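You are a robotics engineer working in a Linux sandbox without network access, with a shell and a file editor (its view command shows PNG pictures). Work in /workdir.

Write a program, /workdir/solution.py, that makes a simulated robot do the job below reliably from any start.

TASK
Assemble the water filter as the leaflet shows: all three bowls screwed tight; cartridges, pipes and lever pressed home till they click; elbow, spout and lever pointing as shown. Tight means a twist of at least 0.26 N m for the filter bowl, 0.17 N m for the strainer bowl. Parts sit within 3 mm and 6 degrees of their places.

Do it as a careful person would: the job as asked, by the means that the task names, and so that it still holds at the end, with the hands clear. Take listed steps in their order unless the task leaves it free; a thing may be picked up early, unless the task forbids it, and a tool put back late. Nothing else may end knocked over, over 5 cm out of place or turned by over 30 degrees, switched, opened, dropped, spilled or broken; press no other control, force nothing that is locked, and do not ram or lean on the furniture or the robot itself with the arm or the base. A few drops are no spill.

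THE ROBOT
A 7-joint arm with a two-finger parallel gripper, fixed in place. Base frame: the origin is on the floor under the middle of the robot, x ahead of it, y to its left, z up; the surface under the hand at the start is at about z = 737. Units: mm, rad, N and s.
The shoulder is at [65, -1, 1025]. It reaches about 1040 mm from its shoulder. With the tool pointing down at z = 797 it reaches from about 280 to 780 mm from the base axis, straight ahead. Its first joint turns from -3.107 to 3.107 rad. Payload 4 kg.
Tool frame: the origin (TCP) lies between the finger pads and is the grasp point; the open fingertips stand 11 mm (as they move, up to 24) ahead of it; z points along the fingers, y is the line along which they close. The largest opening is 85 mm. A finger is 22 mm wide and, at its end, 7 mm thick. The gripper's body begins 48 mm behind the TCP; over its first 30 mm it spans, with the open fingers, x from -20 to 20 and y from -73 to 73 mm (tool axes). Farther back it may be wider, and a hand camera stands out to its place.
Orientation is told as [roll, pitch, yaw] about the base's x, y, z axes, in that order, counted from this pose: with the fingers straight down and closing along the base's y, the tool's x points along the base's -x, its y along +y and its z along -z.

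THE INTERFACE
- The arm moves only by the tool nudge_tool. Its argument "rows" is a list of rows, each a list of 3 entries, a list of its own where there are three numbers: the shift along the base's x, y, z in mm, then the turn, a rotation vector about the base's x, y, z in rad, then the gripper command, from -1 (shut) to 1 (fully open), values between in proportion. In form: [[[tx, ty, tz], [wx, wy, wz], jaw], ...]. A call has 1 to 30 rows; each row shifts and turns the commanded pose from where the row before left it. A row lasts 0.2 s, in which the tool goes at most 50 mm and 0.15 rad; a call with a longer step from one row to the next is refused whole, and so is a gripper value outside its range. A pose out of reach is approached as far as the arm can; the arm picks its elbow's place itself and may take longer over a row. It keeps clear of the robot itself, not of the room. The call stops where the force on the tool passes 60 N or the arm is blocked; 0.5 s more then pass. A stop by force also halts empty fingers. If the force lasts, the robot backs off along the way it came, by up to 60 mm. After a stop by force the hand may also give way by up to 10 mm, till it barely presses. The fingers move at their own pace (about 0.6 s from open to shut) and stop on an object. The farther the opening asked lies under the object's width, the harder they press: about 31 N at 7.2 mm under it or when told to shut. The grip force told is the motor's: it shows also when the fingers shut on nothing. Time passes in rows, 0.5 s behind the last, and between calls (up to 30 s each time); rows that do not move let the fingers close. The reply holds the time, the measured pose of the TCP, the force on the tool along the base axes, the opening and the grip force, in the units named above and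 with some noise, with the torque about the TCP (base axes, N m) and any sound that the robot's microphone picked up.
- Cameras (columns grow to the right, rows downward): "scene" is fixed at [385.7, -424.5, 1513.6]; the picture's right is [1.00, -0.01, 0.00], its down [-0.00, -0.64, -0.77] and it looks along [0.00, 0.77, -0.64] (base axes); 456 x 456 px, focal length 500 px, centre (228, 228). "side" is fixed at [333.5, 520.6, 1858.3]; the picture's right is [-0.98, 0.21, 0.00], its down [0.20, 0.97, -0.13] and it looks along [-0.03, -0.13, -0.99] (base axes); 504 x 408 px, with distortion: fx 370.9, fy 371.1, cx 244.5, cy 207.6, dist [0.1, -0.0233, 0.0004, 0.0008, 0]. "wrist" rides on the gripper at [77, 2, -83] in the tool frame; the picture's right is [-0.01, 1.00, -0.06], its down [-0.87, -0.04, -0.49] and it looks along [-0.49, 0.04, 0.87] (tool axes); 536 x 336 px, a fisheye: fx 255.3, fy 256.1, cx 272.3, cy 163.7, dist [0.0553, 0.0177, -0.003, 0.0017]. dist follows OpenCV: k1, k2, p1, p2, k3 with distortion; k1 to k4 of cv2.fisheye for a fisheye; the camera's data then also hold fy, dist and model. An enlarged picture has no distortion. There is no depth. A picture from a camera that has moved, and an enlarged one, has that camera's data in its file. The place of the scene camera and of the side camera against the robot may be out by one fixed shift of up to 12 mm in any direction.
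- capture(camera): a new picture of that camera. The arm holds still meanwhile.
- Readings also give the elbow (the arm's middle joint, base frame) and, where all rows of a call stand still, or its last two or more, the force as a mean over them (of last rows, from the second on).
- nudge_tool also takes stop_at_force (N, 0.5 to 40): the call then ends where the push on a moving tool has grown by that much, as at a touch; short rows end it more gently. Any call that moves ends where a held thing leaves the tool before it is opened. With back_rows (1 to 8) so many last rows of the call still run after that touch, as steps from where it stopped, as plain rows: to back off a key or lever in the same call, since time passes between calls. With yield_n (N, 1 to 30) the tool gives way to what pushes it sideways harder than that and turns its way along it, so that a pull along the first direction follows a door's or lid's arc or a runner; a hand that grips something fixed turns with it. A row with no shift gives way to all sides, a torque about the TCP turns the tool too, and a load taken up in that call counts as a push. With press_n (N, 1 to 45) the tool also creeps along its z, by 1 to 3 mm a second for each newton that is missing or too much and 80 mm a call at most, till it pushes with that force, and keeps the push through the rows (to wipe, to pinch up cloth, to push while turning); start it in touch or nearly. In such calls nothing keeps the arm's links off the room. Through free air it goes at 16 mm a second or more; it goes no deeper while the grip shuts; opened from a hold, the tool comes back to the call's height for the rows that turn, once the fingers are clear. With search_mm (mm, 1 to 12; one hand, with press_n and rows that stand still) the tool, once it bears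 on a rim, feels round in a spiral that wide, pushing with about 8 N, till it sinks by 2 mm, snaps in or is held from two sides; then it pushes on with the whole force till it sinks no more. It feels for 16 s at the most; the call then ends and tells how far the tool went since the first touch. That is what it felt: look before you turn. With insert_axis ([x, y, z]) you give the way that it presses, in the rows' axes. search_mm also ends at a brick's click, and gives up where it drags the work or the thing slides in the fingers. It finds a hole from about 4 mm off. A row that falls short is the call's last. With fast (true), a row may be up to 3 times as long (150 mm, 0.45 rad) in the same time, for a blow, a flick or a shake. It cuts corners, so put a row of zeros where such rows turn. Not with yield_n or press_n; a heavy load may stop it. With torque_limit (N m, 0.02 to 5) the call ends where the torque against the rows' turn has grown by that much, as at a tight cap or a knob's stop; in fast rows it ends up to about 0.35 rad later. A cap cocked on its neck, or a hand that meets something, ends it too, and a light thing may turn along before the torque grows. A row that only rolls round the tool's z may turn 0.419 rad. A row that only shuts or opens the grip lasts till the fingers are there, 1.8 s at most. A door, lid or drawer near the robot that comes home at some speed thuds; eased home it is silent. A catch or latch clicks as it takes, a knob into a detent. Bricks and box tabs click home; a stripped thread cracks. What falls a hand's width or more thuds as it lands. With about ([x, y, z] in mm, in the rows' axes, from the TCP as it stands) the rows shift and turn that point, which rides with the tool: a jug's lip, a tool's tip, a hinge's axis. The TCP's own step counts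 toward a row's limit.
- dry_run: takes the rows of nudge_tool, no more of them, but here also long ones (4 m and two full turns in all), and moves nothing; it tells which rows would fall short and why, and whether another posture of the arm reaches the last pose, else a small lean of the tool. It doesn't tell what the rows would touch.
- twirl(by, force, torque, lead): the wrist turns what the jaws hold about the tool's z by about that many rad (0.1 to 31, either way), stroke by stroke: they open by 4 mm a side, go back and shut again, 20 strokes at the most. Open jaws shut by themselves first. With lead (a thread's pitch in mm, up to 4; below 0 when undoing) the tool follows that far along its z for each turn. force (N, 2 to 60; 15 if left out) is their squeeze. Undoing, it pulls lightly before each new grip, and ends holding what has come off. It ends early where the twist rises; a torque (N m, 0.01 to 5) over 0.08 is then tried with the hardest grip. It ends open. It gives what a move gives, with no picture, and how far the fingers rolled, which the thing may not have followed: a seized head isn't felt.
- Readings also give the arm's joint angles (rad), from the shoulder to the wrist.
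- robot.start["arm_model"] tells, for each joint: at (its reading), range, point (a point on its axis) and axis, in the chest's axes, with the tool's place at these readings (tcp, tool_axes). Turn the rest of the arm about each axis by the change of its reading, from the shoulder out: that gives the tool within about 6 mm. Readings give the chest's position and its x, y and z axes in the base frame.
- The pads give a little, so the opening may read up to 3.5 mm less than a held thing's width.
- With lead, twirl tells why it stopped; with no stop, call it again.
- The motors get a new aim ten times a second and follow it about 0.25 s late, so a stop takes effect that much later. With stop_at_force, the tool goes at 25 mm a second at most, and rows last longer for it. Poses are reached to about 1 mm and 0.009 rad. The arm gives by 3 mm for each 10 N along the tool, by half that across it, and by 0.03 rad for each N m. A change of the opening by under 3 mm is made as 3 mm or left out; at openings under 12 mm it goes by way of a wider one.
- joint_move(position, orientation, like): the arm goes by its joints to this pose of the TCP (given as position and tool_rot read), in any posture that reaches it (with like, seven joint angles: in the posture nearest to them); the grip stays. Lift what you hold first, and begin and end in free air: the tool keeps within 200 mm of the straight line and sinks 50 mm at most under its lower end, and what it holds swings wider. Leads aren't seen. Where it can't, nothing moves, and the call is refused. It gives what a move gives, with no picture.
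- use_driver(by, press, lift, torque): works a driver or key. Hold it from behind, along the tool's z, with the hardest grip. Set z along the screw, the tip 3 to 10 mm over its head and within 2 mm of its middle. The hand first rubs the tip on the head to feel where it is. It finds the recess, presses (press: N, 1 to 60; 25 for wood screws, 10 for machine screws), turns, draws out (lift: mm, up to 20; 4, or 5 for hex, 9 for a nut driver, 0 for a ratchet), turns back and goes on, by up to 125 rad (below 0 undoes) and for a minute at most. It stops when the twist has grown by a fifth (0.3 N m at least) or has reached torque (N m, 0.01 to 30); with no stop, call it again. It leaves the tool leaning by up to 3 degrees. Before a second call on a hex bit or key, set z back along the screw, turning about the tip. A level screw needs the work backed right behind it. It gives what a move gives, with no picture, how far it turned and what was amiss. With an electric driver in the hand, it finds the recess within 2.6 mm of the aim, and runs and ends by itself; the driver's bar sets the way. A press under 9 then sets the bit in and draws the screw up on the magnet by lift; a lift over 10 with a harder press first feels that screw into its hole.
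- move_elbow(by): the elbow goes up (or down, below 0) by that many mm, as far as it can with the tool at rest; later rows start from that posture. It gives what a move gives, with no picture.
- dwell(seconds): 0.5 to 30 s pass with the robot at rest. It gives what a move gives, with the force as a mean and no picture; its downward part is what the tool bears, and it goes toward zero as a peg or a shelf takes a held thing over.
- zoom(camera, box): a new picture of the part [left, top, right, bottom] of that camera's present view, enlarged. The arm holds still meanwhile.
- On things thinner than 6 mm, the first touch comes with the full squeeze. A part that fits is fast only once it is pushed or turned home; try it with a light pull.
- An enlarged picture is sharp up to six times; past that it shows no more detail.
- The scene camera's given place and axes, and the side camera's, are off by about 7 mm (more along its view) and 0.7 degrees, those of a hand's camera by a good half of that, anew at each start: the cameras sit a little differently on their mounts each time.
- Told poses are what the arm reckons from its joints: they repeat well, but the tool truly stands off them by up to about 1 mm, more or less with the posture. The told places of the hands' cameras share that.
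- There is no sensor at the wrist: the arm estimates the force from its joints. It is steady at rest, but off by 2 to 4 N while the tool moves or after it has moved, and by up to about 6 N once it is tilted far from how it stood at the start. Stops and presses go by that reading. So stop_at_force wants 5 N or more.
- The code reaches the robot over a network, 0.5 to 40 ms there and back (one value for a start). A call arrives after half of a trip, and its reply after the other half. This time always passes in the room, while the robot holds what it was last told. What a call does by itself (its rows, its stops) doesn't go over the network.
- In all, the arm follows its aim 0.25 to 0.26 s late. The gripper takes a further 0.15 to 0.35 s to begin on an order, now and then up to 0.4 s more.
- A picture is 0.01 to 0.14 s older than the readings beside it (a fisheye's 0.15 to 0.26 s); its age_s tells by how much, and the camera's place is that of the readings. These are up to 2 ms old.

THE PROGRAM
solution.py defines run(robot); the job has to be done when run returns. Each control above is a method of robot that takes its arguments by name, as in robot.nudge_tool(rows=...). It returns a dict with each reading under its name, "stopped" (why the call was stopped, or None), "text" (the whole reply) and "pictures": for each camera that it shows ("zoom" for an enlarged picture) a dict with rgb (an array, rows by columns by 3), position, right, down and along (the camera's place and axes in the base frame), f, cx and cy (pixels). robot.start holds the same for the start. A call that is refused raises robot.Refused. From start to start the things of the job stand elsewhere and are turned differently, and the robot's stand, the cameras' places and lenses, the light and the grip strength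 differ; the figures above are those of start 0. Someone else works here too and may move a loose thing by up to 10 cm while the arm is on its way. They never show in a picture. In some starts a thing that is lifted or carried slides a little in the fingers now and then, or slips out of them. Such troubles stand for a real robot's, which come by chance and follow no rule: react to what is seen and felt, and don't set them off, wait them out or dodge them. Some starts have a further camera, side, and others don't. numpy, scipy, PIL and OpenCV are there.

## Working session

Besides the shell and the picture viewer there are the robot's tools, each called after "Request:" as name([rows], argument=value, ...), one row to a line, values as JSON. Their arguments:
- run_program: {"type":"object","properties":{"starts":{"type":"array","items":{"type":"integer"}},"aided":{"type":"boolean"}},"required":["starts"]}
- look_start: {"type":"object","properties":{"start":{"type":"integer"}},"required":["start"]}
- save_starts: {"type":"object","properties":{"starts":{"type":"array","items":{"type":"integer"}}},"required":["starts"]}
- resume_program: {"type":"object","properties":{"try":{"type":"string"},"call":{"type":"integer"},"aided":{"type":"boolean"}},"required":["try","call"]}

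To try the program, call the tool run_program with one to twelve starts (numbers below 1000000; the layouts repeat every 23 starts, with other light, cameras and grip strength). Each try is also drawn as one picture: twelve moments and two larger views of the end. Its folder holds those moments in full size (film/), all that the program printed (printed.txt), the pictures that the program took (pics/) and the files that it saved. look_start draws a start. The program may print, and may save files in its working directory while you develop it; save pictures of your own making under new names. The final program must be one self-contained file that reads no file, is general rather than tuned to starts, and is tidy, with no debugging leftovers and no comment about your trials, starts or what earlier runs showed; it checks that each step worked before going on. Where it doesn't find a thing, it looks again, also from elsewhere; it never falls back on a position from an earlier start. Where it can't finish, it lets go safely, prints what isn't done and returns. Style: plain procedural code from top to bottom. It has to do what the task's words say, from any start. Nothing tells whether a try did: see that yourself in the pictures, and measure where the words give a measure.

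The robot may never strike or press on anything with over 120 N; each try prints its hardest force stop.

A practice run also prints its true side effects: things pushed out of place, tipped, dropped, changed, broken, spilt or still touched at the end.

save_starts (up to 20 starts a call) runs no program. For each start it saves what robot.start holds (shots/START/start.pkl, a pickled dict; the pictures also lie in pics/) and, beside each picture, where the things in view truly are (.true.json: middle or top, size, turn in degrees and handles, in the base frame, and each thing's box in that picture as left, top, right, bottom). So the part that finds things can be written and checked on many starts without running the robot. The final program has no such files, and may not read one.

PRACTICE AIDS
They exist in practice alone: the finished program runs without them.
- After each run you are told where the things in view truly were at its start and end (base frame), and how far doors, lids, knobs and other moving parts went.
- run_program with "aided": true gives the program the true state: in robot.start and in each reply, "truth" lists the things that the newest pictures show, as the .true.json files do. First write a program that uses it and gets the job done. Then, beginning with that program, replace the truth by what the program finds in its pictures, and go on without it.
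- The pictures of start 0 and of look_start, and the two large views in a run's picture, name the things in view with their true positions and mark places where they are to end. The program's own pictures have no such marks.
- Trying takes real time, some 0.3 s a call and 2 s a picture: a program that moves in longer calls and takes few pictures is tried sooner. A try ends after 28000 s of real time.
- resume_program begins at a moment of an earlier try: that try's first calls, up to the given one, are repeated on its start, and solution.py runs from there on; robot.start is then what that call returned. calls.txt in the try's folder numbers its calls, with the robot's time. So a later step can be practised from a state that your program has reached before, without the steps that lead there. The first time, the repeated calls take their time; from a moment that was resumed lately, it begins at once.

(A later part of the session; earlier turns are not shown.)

Request:
run_program(starts=[23,24,25,26,4,28,6,30,8,9,10,11], aided=true)

```text
start 23: the program ran to its end; ended at 1492 s after 777 calls; force stops 0; side effects: none; picture: runs/018_start23/film.png
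truly, at the start (base frame, mm): filter manifold middle [310.0, 361.0, 764.0], turned 136.0 degrees; seal ring middle [-32.0, 541.0, 753.0], turned -27.0 degrees; seal ring middle [50.0, 498.0, 753.0], turned -27.0 degrees; strainer gauze middle [279.0, 254.0, 759.0], turned 8.0 degrees; white cartridge middle [116.0, 375.0, 754.0], turned -73.0 degrees; black cartridge middle [137.0, 548.0, 754.0], turned -146.0 degrees; filter bowl middle [171.0, 783.0, 765.0], turned 118.0 degrees; filter bowl middle [68.0, 700.0, 765.0], turned 1.0 degrees; strainer bowl middle [353.0, 152.0, 756.0], turned -77.0 degrees; link pipe middle [482.0, 188.0, 773.0], turned 123.0 degrees; inlet elbow middle [656.0, 74.0, 744.0], turned -159.0 degrees; curved spout middle [561.0, 186.0, 820.0], turned -57.0 degrees; tap lever middle [719.0, 301.0, 748.0], turned 53.0 degrees; leaflet middle [454.0, 506.0, 862.0], turned -44.0 degrees; pipe rack middle [535.0, 162.0, 748.0], turned -57.0 degrees
truly, at the end (base frame, mm): filter manifold middle [310.0, 359.0, 764.0], turned 135.0 degrees; seal ring middle [304.0, 335.0, 772.0], turned -26.0 degrees; seal ring middle [244.0, 391.0, 772.0], turned -25.0 degrees; strainer gauze middle [356.0, 281.0, 793.0], turned 8.0 degrees; white cartridge middle [303.0, 334.0, 818.0], turned -29.0 degrees; black cartridge middle [244.0, 393.0, 819.0], turned 179.0 degrees; filter bowl middle [244.0, 393.0, 829.0], turned -5.0 degrees; filter bowl middle [303.0, 334.0, 829.0], turned 166.0 degrees; strainer bowl middle [356.0, 281.0, 799.0], turned 49.0 degrees; link pipe middle [319.0, 410.0, 803.0], turned 135.0 degrees; inlet elbow middle [437.0, 284.0, 799.0], turned 136.0 degrees; curved spout middle [168.0, 453.0, 850.0], turned 132.0 degrees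; tap lever middle [252.0, 481.0, 787.0], turned 135.0 degrees; seal rest middle [9.0, 520.0, 744.0], turned -27.0 degrees; burner cap middle [-211.0, 603.0, 744.0], turned 8.0 degrees; leaflet middle [454.0, 506.0, 862.0], turned -44.0 degrees
The water filter is assembled.

start 24: the program ran to its end; ended at 1781 s after 890 calls; force stops 0; side effects: none; picture: runs/018_start24/film.png
truly, at the start (base frame, mm): filter manifold middle [365.0, 326.0, 759.0], turned -39.0 degrees; seal ring middle [54.0, 495.0, 747.0], turned -48.0 degrees; seal ring middle [112.0, 430.0, 747.0], turned -48.0 degrees; strainer gauze middle [327.0, 185.0, 754.0], turned 39.0 degrees; white cartridge middle [189.0, 707.0, 748.0], turned -125.0 degrees; black cartridge middle [180.0, 505.0, 748.0], turned 42.0 degrees; filter bowl middle [122.0, 588.0, 760.0], turned 53.0 degrees; filter bowl middle [299.0, 669.0, 760.0], turned -122.0 degrees; strainer bowl middle [504.0, 75.0, 751.0], turned 100.0 degrees; link pipe middle [600.0, 189.0, 769.0], turned 134.0 degrees; inlet elbow middle [731.0, 321.0, 738.0], turned -111.0 degrees; curved spout middle [679.0, 202.0, 816.0], turned -46.0 degrees; tap lever middle [567.0, 26.0, 742.0], turned 79.0 degrees; pipe rack middle [658.0, 173.0, 743.0], turned -46.0 degrees; yellow tray middle [677.0, -258.0, 747.0], turned -50.0 degrees; glass knob middle [853.0, -167.0, 747.0], turned -25.0 degrees
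truly, at the end (base frame, mm): filter manifold middle [365.0, 326.0, 759.0], turned -39.0 degrees; seal ring middle [370.0, 351.0, 768.0], turned -41.0 degrees; seal ring middle [435.0, 299.0, 768.0], turned -42.0 degrees; strainer gauze middle [309.0, 400.0, 788.0], turned 134.0 degrees; white cartridge middle [370.0, 352.0, 815.0], turned 141.0 degrees; black cartridge middle [435.0, 299.0, 815.0], turned 77.0 degrees; filter bowl middle [370.0, 352.0, 826.0], turned 13.0 degrees; filter bowl middle [435.0, 299.0, 826.0], turned 154.0 degrees; strainer bowl middle [309.0, 400.0, 795.0], turned -11.0 degrees; link pipe middle [360.0, 273.0, 799.0], turned 141.0 degrees; inlet elbow middle [228.0, 390.0, 795.0], turned -40.0 degrees; curved spout middle [520.0, 246.0, 847.0], turned -39.0 degrees; tap lever middle [437.0, 207.0, 783.0], turned -36.0 degrees; pipe rack middle [657.0, 173.0, 743.0], turned -46.0 degrees; leaflet middle [495.0, 474.0, 855.0], turned -40.0 degrees
The water filter is assembled.

start 25: the program ran to its end; ended at 495 s after 263 calls; force stops 0; side effects: none; picture: runs/018_start25/film.png
truly, at the start (base frame, mm): filter manifold middle [453.0, 393.0, 771.0], turned -40.0 degrees; seal ring middle [129.0, 584.0, 759.0], turned -36.0 degrees; seal ring middle [203.0, 529.0, 759.0], turned -36.0 degrees; strainer gauze middle [458.0, 231.0, 766.0], turned 135.0 degrees; white cartridge middle [336.0, 348.0, 760.0], turned 115.0 degrees; black cartridge middle [262.0, 407.0, 760.0], turned 98.0 degrees; filter bowl middle [196.0, 667.0, 772.0], turned -125.0 degrees; filter bowl middle [314.0, 761.0, 772.0], turned -38.0 degrees; strainer bowl middle [659.0, 119.0, 763.0], turned 109.0 degrees; link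 pipe middle [712.0, 217.0, 780.0], turned 130.0 degrees; inlet elbow middle [763.0, 360.0, 750.0], turned -74.0 degrees; curved spout middle [793.0, 226.0, 828.0], turned -50.0 degrees; tap lever middle [688.0, 11.0, 754.0], turned -116.0 degrees; yellow tray middle [769.0, -219.0, 758.0], turned -40.0 degrees; pipe rack middle [769.0, 197.0, 755.0], turned -50.0 degrees
truly, at the end (base frame, mm): filter manifold middle [453.0, 393.0, 771.0], turned -40.0 degrees; seal ring middle [459.0, 418.0, 780.0], turned -45.0 degrees; seal ring middle [459.0, 418.0, 784.0], turned -31.0 degrees; strainer gauze middle [458.0, 231.0, 766.0], turned 135.0 degrees; white cartridge middle [336.0, 348.0, 760.0], turned 115.0 degrees; black cartridge middle [262.0, 407.0, 760.0], turned 98.0 degrees; filter bowl middle [196.0, 667.0, 772.0], turned -125.0 degrees; filter bowl middle [314.0, 761.0, 772.0], turned -38.0 degrees; strainer bowl middle [659.0, 119.0, 763.0], turned 109.0 degrees; link pipe middle [712.0, 217.0, 780.0], turned 130.0 degrees; inlet elbow middle [763.0, 360.0, 750.0], turned -74.0 degrees; curved spout middle [793.0, 226.0, 828.0], turned -50.0 degrees; tap lever middle [688.0, 11.0, 754.0], turned -116.0 degrees; leaflet middle [566.0, 529.0, 876.0], turned -40.0 degrees; pipe rack middle [769.0, 197.0, 755.0], turned -50.0 degrees
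Not done: seal ring, seal ring, white cartridge, black cartridge, filter bowl, filter bowl, strainer gauze, strainer bowl, link pipe, inlet elbow, tap lever, curved spout

start 26: the program ran to its end; ended at 498 s after 278 calls; force stops 0; side effects: none; picture: runs/018_start26/film.png
truly, at the start (base frame, mm): filter manifold middle [492.0, 338.0, 774.0], turned -47.0 degrees; seal ring middle [194.0, 552.0, 765.0], turned -48.0 degrees; seal ring middle [259.0, 480.0, 765.0], turned -48.0 degrees; strainer gauze middle [473.0, 159.0, 770.0], turned 81.0 degrees; white cartridge middle [111.0, 635.0, 764.0], turned -8.0 degrees; black cartridge middle [325.0, 549.0, 764.0], turned -9.0 degrees; filter bowl middle [406.0, 635.0, 775.0], turned 36.0 degrees; filter bowl middle [231.0, 659.0, 775.0], turned -140.0 degrees; strainer bowl middle [380.0, 278.0, 766.0], turned -103.0 degrees; link pipe middle [716.0, 175.0, 784.0], turned 125.0 degrees; inlet elbow middle [656.0, 47.0, 754.0], turned 35.0 degrees; curved spout middle [793.0, 176.0, 829.0], turned -55.0 degrees; tap lever middle [679.0, -27.0, 758.0], turned 77.0 degrees; leaflet middle [614.0, 470.0, 883.0], turned -47.0 degrees
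truly, at the end (base frame, mm): filter manifold middle [492.0, 338.0, 774.0], turned -47.0 degrees; seal ring middle [501.0, 361.0, 783.0], turned -49.0 degrees; seal ring middle [554.0, 303.0, 783.0], turned -66.0 degrees; strainer gauze middle [473.0, 159.0, 770.0], turned 81.0 degrees; white cartridge middle [111.0, 635.0, 764.0], turned -8.0 degrees; black cartridge middle [325.0, 549.0, 764.0], turned -9.0 degrees; filter bowl middle [406.0, 635.0, 775.0], turned 36.0 degrees; filter bowl middle [231.0, 659.0, 775.0], turned -140.0 degrees; strainer bowl middle [380.0, 278.0, 766.0], turned -103.0 degrees; link pipe middle [716.0, 175.0, 784.0], turned 125.0 degrees; inlet elbow middle [656.0, 47.0, 754.0], turned 35.0 degrees; curved spout middle [793.0, 176.0, 829.0], turned -55.0 degrees; tap lever middle [679.0, -27.0, 758.0], turned 77.0 degrees; pipe rack middle [768.0, 152.0, 759.0], turned -55.0 degrees; leaflet middle [614.0, 470.0, 883.0], turned -47.0 degrees
Not done: seal ring, white cartridge, black cartridge, filter bowl, filter bowl, strainer gauze, strainer bowl, link pipe, inlet elbow, tap lever, curved spout

start 4: the program ran to its end; ended at 1665 s after 778 calls; force stops 1, the hardest at 65 N; side effects: none; picture: runs/018_start4/film.png
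truly, at the start (base frame, mm): filter manifold middle [478.0, 263.0, 760.0], turned -47.0 degrees; seal ring middle [150.0, 430.0, 751.0], turned -47.0 degrees; seal ring middle [217.0, 359.0, 751.0], turned -47.0 degrees; strainer gauze middle [502.0, 72.0, 756.0], turned -40.0 degrees; white cartridge middle [309.0, 278.0, 750.0], turned 52.0 degrees; black cartridge middle [433.0, 579.0, 750.0], turned -180.0 degrees; filter bowl middle [266.0, 499.0, 761.0], turned 78.0 degrees; filter bowl middle [354.0, 633.0, 761.0], turned 174.0 degrees; strainer bowl middle [882.0, 134.0, 752.0], turned -145.0 degrees; link pipe middle [710.0, 66.0, 769.0], turned 137.0 degrees; inlet elbow middle [823.0, 232.0, 741.0], turned -81.0 degrees; curved spout middle [783.0, 82.0, 812.0], turned -43.0 degrees; tap lever middle [546.0, 23.0, 745.0], turned -133.0 degrees; seal rest middle [184.0, 394.0, 742.0], turned -47.0 degrees; leaflet middle [605.0, 391.0, 870.0], turned -45.0 degrees; burner cap middle [5.0, 560.0, 742.0], turned -84.0 degrees
truly, at the end (base frame, mm): filter manifold middle [474.0, 258.0, 760.0], turned -46.0 degrees; seal ring middle [481.0, 281.0, 768.0], turned -47.0 degrees; seal ring middle [535.0, 225.0, 768.0], turned -47.0 degrees; strainer gauze middle [431.0, 331.0, 787.0], turned -10.0 degrees; white cartridge middle [481.0, 281.0, 811.0], turned 119.0 degrees; black cartridge middle [535.0, 225.0, 811.0], turned -76.0 degrees; filter bowl middle [481.0, 281.0, 821.0], turned -6.0 degrees; filter bowl middle [535.0, 225.0, 821.0], turned 173.0 degrees; strainer bowl middle [431.0, 331.0, 793.0], turned -130.0 degrees; link pipe middle [464.0, 210.0, 796.0], turned 134.0 degrees; inlet elbow middle [356.0, 330.0, 793.0], turned -46.0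 degrees; curved spout middle [606.0, 168.0, 841.0], turned -46.0 degrees; tap lever middle [525.0, 143.0, 782.0], turned -46.0 degrees; pipe rack middle [764.0, 54.0, 745.0], turned -43.0 degrees; leaflet middle [605.0, 391.0, 870.0], turned -45.0 degrees
The water filter is assembled.

start 28: the program ran to its end; ended at 1483 s after 758 calls; force stops 0; side effects: none; picture: runs/018_start28/film.png
truly, at the start (base frame, mm): filter manifold middle [490.0, 183.0, 773.0], turned -46.0 degrees; seal ring middle [206.0, 324.0, 762.0], turned -46.0 degrees; seal ring middle [265.0, 263.0, 762.0], turned -46.0 degrees; strainer gauze middle [569.0, -89.0, 769.0], turned 30.0 degrees; white cartridge middle [213.0, 467.0, 763.0], turned 168.0 degrees; black cartridge middle [332.0, 412.0, 763.0], turned -24.0 degrees; filter bowl middle [91.0, 457.0, 774.0], turned 126.0 degrees; filter bowl middle [369.0, 497.0, 774.0], turned -112.0 degrees; strainer bowl middle [436.0, 63.0, 765.0], turned -132.0 degrees; link pipe middle [712.0, -4.0, 783.0], turned 129.0 degrees; inlet elbow middle [677.0, -143.0, 753.0], turned 125.0 degrees; curved spout middle [792.0, 3.0, 830.0], turned -51.0 degrees; tap lever middle [744.0, -153.0, 757.0], turned -44.0 degrees
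truly, at the end (base frame, mm): filter manifold middle [490.0, 184.0, 773.0], turned -46.0 degrees; seal ring middle [498.0, 208.0, 782.0], turned -46.0 degrees; seal ring middle [556.0, 148.0, 782.0], turned -47.0 degrees; strainer gauze middle [444.0, 263.0, 802.0], turned 16.0 degrees; white cartridge middle [497.0, 208.0, 828.0], turned 134.0 degrees; black cartridge middle [555.0, 148.0, 828.0], turned -76.0 degrees; filter bowl middle [497.0, 208.0, 839.0], turned 82.0 degrees; filter bowl middle [555.0, 148.0, 839.0], turned 175.0 degrees; strainer bowl middle [444.0, 263.0, 809.0], turned 119.0 degrees; link pipe middle [479.0, 132.0, 813.0], turned 134.0 degrees; inlet elbow middle [501.0, -48.0, 773.0], turned 124.0 degrees; curved spout middle [791.0, 3.0, 830.0], turned -51.0 degrees; tap lever middle [744.0, -153.0, 757.0], turned -44.0 degrees; leaflet middle [616.0, 306.0, 881.0], turned -46.0 degrees; pipe rack middle [768.0, -24.0, 758.0], turned -51.0 degrees
Not done: inlet elbow, tap lever, curved spout

start 6: the program ran to its end; ended at 477 s after 242 calls; force stops 0; side effects: none; picture: runs/018_start6/film.png
truly, at the start (base frame, mm): filter manifold middle [400.0, 381.0, 763.0], turned -42.0 degrees; seal ring middle [90.0, 534.0, 752.0], turned -40.0 degrees; seal ring middle [155.0, 479.0, 752.0], turned -40.0 degrees; strainer gauze middle [429.0, 228.0, 758.0], turned -143.0 degrees; white cartridge middle [194.0, 556.0, 752.0], turned 153.0 degrees; black cartridge middle [94.0, 702.0, 752.0], turned -97.0 degrees; filter bowl middle [290.0, 779.0, 764.0], turned -65.0 degrees; filter bowl middle [237.0, 637.0, 764.0], turned -71.0 degrees; strainer bowl middle [674.0, 83.0, 755.0], turned -175.0 degrees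; link pipe middle [656.0, 233.0, 772.0], turned 132.0 degrees; inlet elbow middle [786.0, 119.0, 742.0], turned -18.0 degrees; curved spout middle [736.0, 244.0, 820.0], turned -48.0 degrees; tap lever middle [379.0, 244.0, 746.0], turned -70.0 degrees; leaflet middle [537.0, 510.0, 864.0], turned -42.0 degrees; seal rest middle [123.0, 507.0, 743.0], turned -40.0 degrees
truly, at the end (base frame, mm): filter manifold middle [400.0, 381.0, 763.0], turned -42.0 degrees; seal ring middle [405.0, 406.0, 771.0], turned -34.0 degrees; seal ring middle [407.0, 406.0, 776.0], turned -36.0 degrees; strainer gauze middle [429.0, 228.0, 758.0], turned -143.0 degrees; white cartridge middle [194.0, 556.0, 752.0], turned 153.0 degrees; black cartridge middle [94.0, 702.0, 752.0], turned -97.0 degrees; filter bowl middle [290.0, 779.0, 764.0], turned -65.0 degrees; filter bowl middle [237.0, 637.0, 764.0], turned -71.0 degrees; strainer bowl middle [674.0, 83.0, 755.0], turned -175.0 degrees; link pipe middle [656.0, 233.0, 772.0], turned 132.0 degrees; inlet elbow middle [786.0, 119.0, 742.0], turned -18.0 degrees; curved spout middle [736.0, 244.0, 820.0], turned -48.0 degrees; tap lever middle [379.0, 244.0, 746.0], turned -70.0 degrees; leaflet middle [537.0, 510.0, 864.0], turned -42.0 degrees; pipe rack middle [713.0, 215.0, 747.0], turned -48.0 degrees; seal rest middle [123.0, 506.0, 743.0], turned -40.0 degrees
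Not done: seal ring, seal ring, white cartridge, black cartridge, filter bowl, filter bowl, strainer gauze, strainer bowl, link pipe, inlet elbow, tap lever, curved spout

start 30: the program ran to its end; ended at 1432 s after 729 calls; force stops 0; side effects: none; picture: runs/018_start30/film.png
truly, at the start (base frame, mm): filter manifold middle [314.0, 315.0, 775.0], turned -41.0 degrees; seal ring middle [-12.0, 481.0, 763.0], turned -46.0 degrees; seal ring middle [53.0, 415.0, 763.0], turned -46.0 degrees; strainer gauze middle [652.0, 263.0, 771.0], turned 45.0 degrees; white cartridge middle [-16.0, 647.0, 764.0], turned -152.0 degrees; black cartridge middle [139.0, 501.0, 764.0], turned -38.0 degrees; filter bowl middle [190.0, 687.0, 776.0], turned -76.0 degrees; filter bowl middle [54.0, 573.0, 776.0], turned -147.0 degrees; strainer bowl middle [261.0, 193.0, 767.0], turned 21.0 degrees; link pipe middle [485.0, 143.0, 785.0], turned 124.0 degrees; inlet elbow middle [420.0, 87.0, 754.0], turned -124.0 degrees; curved spout middle [567.0, 143.0, 834.0], turned -56.0 degrees; tap lever middle [478.0, 28.0, 758.0], turned -54.0 degrees; leaflet middle [420.0, 474.0, 880.0], turned -39.0 degrees; pipe rack middle [540.0, 117.0, 759.0], turned -56.0 degrees
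truly, at the end (base frame, mm): filter manifold middle [313.0, 316.0, 775.0], turned -42.0 degrees; seal ring middle [319.0, 341.0, 784.0], turned -42.0 degrees; seal ring middle [382.0, 283.0, 784.0], turned -57.0 degrees; strainer gauze middle [260.0, 394.0, 805.0], turned 33.0 degrees; white cartridge middle [319.0, 341.0, 832.0], turned 138.0 degrees; black cartridge middle [383.0, 284.0, 832.0], turned -71.0 degrees; filter bowl middle [383.0, 284.0, 844.0], turned -3.0 degrees; filter bowl middle [319.0, 341.0, 844.0], turned -153.0 degrees; strainer bowl middle [260.0, 394.0, 812.0], turned 117.0 degrees; link pipe middle [305.0, 262.0, 816.0], turned 139.0 degrees; inlet elbow middle [176.0, 387.0, 812.0], turned -41.0 degrees; curved spout middle [467.0, 226.0, 865.0], turned -42.0 degrees; tap lever middle [380.0, 191.0, 800.0], turned -42.0 degrees; pipe rack middle [540.0, 117.0, 759.0], turned -56.0 degrees; leaflet middle [420.0, 474.0, 880.0], turned -39.0 degrees
The water filter is assembled.

start 8: the program ran to its end; ended at 1581 s after 786 calls; force stops 0; side effects: none; picture: runs/018_start8/film.png
truly, at the start (base frame, mm): filter manifold middle [466.0, 260.0, 773.0], turned -42.0 degrees; seal ring middle [148.0, 425.0, 760.0], turned -39.0 degrees; seal ring middle [223.0, 365.0, 760.0], turned -39.0 degrees; strainer gauze middle [457.0, 110.0, 769.0], turned -124.0 degrees; white cartridge middle [268.0, 458.0, 762.0], turned 160.0 degrees; black cartridge middle [208.0, 686.0, 762.0], turned 8.0 degrees; filter bowl middle [202.0, 541.0, 774.0], turned 45.0 degrees; filter bowl middle [323.0, 608.0, 774.0], turned 43.0 degrees; strainer bowl middle [845.0, 188.0, 765.0], turned -95.0 degrees; link pipe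 middle [655.0, 111.0, 784.0], turned 133.0 degrees; inlet elbow middle [768.0, 241.0, 752.0], turned -126.0 degrees; curved spout middle [738.0, 124.0, 833.0], turned -47.0 degrees; tap lever middle [628.0, 5.0, 756.0], turned 4.0 degrees; leaflet middle [572.0, 423.0, 876.0], turned -43.0 degrees; seal rest middle [186.0, 395.0, 752.0], turned -39.0 degrees
truly, at the end (base frame, mm): filter manifold middle [466.0, 261.0, 773.0], turned -42.0 degrees; seal ring middle [473.0, 287.0, 783.0], turned -36.0 degrees; seal ring middle [537.0, 228.0, 783.0], turned -34.0 degrees; strainer gauze middle [412.0, 341.0, 804.0], turned 93.0 degrees; white cartridge middle [472.0, 287.0, 832.0], turned 137.0 degrees; black cartridge middle [538.0, 228.0, 832.0], turned -114.0 degrees; filter bowl middle [472.0, 287.0, 843.0], turned 170.0 degrees; filter bowl middle [538.0, 228.0, 843.0], turned -25.0 degrees; strainer bowl middle [413.0, 341.0, 811.0], turned 33.0 degrees; link pipe middle [458.0, 206.0, 815.0], turned 138.0 degrees; inlet elbow middle [327.0, 334.0, 811.0], turned -41.0 degrees; curved spout middle [623.0, 168.0, 865.0], turned -43.0 degrees; tap lever middle [533.0, 133.0, 798.0], turned -42.0 degrees; pipe rack middle [715.0, 94.0, 757.0], turned -47.0 degrees; leaflet middle [572.0, 423.0, 876.0], turned -43.0 degrees
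The water filter is assembled.

start 9: the program ran to its end; ended at 1770 s after 864 calls; force stops 0; side effects: none; picture: runs/018_start9/film.png
truly, at the start (base frame, mm): filter manifold middle [481.0, 197.0, 767.0], turned -39.0 degrees; seal ring middle [220.0, 421.0, 756.0], turned -50.0 degrees; seal ring middle [277.0, 353.0, 756.0], turned -50.0 degrees; strainer gauze middle [450.0, 99.0, 762.0], turned -68.0 degrees; white cartridge middle [165.0, 506.0, 757.0], turned -132.0 degrees; black cartridge middle [324.0, 671.0, 757.0], turned 164.0 degrees; filter bowl middle [303.0, 538.0, 768.0], turned -26.0 degrees; filter bowl middle [382.0, 403.0, 768.0], turned 31.0 degrees; strainer bowl middle [616.0, -34.0, 759.0], turned -121.0 degrees; link pipe middle [705.0, -10.0, 776.0], turned 140.0 degrees; inlet elbow middle [833.0, 108.0, 747.0], turned -123.0 degrees; curved spout middle [780.0, 12.0, 822.0], turned -40.0 degrees; tap lever middle [682.0, -139.0, 751.0], turned 23.0 degrees; leaflet middle [657.0, 316.0, 868.0], turned -50.0 degrees; seal rest middle [248.0, 387.0, 747.0], turned -50.0 degrees
truly, at the end (base frame, mm): filter manifold middle [481.0, 198.0, 767.0], turned -39.0 degrees; seal ring middle [485.0, 222.0, 775.0], turned -43.0 degrees; seal ring middle [549.0, 172.0, 775.0], turned -59.0 degrees; strainer gauze middle [427.0, 269.0, 795.0], turned 89.0 degrees; white cartridge middle [485.0, 222.0, 821.0], turned 126.0 degrees; black cartridge middle [549.0, 171.0, 821.0], turned -14.0 degrees; filter bowl middle [549.0, 171.0, 831.0], turned -92.0 degrees; filter bowl middle [485.0, 222.0, 831.0], turned -74.0 degrees; strainer bowl middle [427.0, 269.0, 801.0], turned 61.0 degrees; link pipe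 middle [476.0, 146.0, 805.0], turned 141.0 degrees; inlet elbow middle [348.0, 258.0, 801.0], turned -38.0 degrees; curved spout middle [630.0, 121.0, 852.0], turned -39.0 degrees; tap lever middle [551.0, 83.0, 790.0], turned -36.0 degrees; leaflet middle [657.0, 316.0, 868.0], turned -50.0 degrees; pipe rack middle [762.0, -19.0, 751.0], turned -40.0 degrees
The water filter is assembled.

start 10: the program ran to its end; ended at 493 s after 235 calls; force stops 0; side effects: none; picture: runs/018_start10/film.png
truly, at the start (base frame, mm): filter manifold middle [406.0, 265.0, 762.0], turned -43.0 degrees; seal ring middle [85.0, 498.0, 752.0], turned -52.0 degrees; seal ring middle [144.0, 422.0, 752.0], turned -52.0 degrees; strainer gauze middle [426.0, 114.0, 757.0], turned 62.0 degrees; white cartridge middle [353.0, 168.0, 752.0], turned -52.0 degrees; black cartridge middle [153.0, 562.0, 752.0], turned -131.0 degrees; filter bowl middle [326.0, 619.0, 763.0], turned -62.0 degrees; filter bowl middle [226.0, 533.0, 763.0], turned 70.0 degrees; strainer bowl middle [529.0, 11.0, 754.0], turned -150.0 degrees; link pipe middle [643.0, 64.0, 771.0], turned 142.0 degrees; inlet elbow middle [765.0, 186.0, 742.0], turned 160.0 degrees; curved spout middle [716.0, 88.0, 816.0], turned -38.0 degrees; tap lever middle [687.0, -63.0, 746.0], turned -49.0 degrees; leaflet middle [527.0, 394.0, 873.0], turned -43.0 degrees; pipe rack middle [700.0, 57.0, 747.0], turned -38.0 degrees
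truly, at the end (base frame, mm): filter manifold middle [406.0, 264.0, 762.0], turned -43.0 degrees; seal ring middle [85.0, 498.0, 752.0], turned -52.0 degrees; seal ring middle [412.0, 285.0, 780.0], turned -28.0 degrees; strainer gauze middle [426.0, 114.0, 757.0], turned 62.0 degrees; white cartridge middle [353.0, 168.0, 752.0], turned -52.0 degrees; black cartridge middle [153.0, 562.0, 752.0], turned -131.0 degrees; filter bowl middle [326.0, 619.0, 763.0], turned -62.0 degrees; filter bowl middle [226.0, 533.0, 763.0], turned 70.0 degrees; strainer bowl middle [529.0, 11.0, 754.0], turned -150.0 degrees; link pipe middle [643.0, 64.0, 771.0], turned 142.0 degrees; inlet elbow middle [765.0, 186.0, 742.0], turned 160.0 degrees; curved spout middle [716.0, 88.0, 816.0], turned -38.0 degrees; tap lever middle [687.0, -63.0, 746.0], turned -49.0 degrees; leaflet middle [527.0, 394.0, 873.0], turned -43.0 degrees; pipe rack middle [700.0, 57.0, 747.0], turned -38.0 degrees
Not done: seal ring, seal ring, white cartridge, black cartridge, filter bowl, filter bowl, strainer gauze, strainer bowl, link pipe, inlet elbow, tap lever, curved spout

start 11: the program ran to its end; ended at 1748 s after 790 calls; force stops 0; side effects: none; picture: runs/018_start11/film.png
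truly, at the start (base frame, mm): filter manifold middle [513.0, 240.0, 760.0], turned -46.0 degrees; seal ring middle [218.0, 409.0, 748.0], turned -22.0 degrees; seal ring middle [306.0, 374.0, 748.0], turned -22.0 degrees; strainer gauze middle [664.0, 66.0, 755.0], turned -180.0 degrees; white cartridge middle [304.0, 497.0, 749.0], turned 148.0 degrees; black cartridge middle [434.0, 142.0, 749.0], turned 100.0 degrees; filter bowl middle [441.0, 550.0, 761.0], turned -140.0 degrees; filter bowl middle [334.0, 634.0, 761.0], turned 52.0 degrees; strainer bowl middle [695.0, -90.0, 752.0], turned -38.0 degrees; link pipe middle [743.0, 52.0, 770.0], turned 121.0 degrees; inlet elbow middle [623.0, -28.0, 739.0], turned -62.0 degrees; curved spout middle [824.0, 48.0, 818.0], turned -59.0 degrees; tap lever middle [876.0, 145.0, 743.0], turned 134.0 degrees; leaflet middle [639.0, 363.0, 868.0], turned -46.0 degrees; seal rest middle [262.0, 391.0, 739.0], turned -22.0 degrees
truly, at the end (base frame, mm): filter manifold middle [512.0, 241.0, 760.0], turned -45.0 degrees; seal ring middle [519.0, 267.0, 769.0], turned -19.0 degrees; seal ring middle [579.0, 206.0, 769.0], turned -22.0 degrees; strainer gauze middle [464.0, 322.0, 790.0], turned -59.0 degrees; white cartridge middle [520.0, 266.0, 816.0], turned 134.0 degrees; black cartridge middle [580.0, 205.0, 816.0], turned 115.0 degrees; filter bowl middle [520.0, 266.0, 827.0], turned 177.0 degrees; filter bowl middle [580.0, 205.0, 827.0], turned -10.0 degrees; strainer bowl middle [465.0, 322.0, 796.0], turned -164.0 degrees; link pipe middle [501.0, 188.0, 800.0], turned 135.0 degrees; inlet elbow middle [382.0, 321.0, 796.0], turned -46.0 degrees; curved spout middle [824.0, 48.0, 818.0], turned -59.0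 degrees; tap lever middle [568.0, 131.0, 785.0], turned -119.0 degrees; pipe rack middle [796.0, 23.0, 744.0], turned -59.0 degrees; leaflet middle [639.0, 363.0, 868.0], turned -46.0 degrees
Not done: tap lever, curved spout
```

```bash
cd /workdir && ls && ls runs 2>/dev/null | tail -30
```

```text
__pycache__
base.py
build.sh
dev
ed.py
lg.sh
mont.py
ortho0.py
pics
resume.sh
runs
shots
solution.py
src
start0
t1.py
tmp
008_start8
008_start9
009_start5
010_start5
011_start5
012_start5
013_start5
014_start5
015_start5
016_start0
016_start1
016_start5
017_start0
017_start1
017_start2
017_start3
017_start5
017_start7
018_start10
018_start11
018_start23
018_start24
018_start25
018_start26
018_start28
018_start30
018_start4
018_start6
018_start8
018_start9
```

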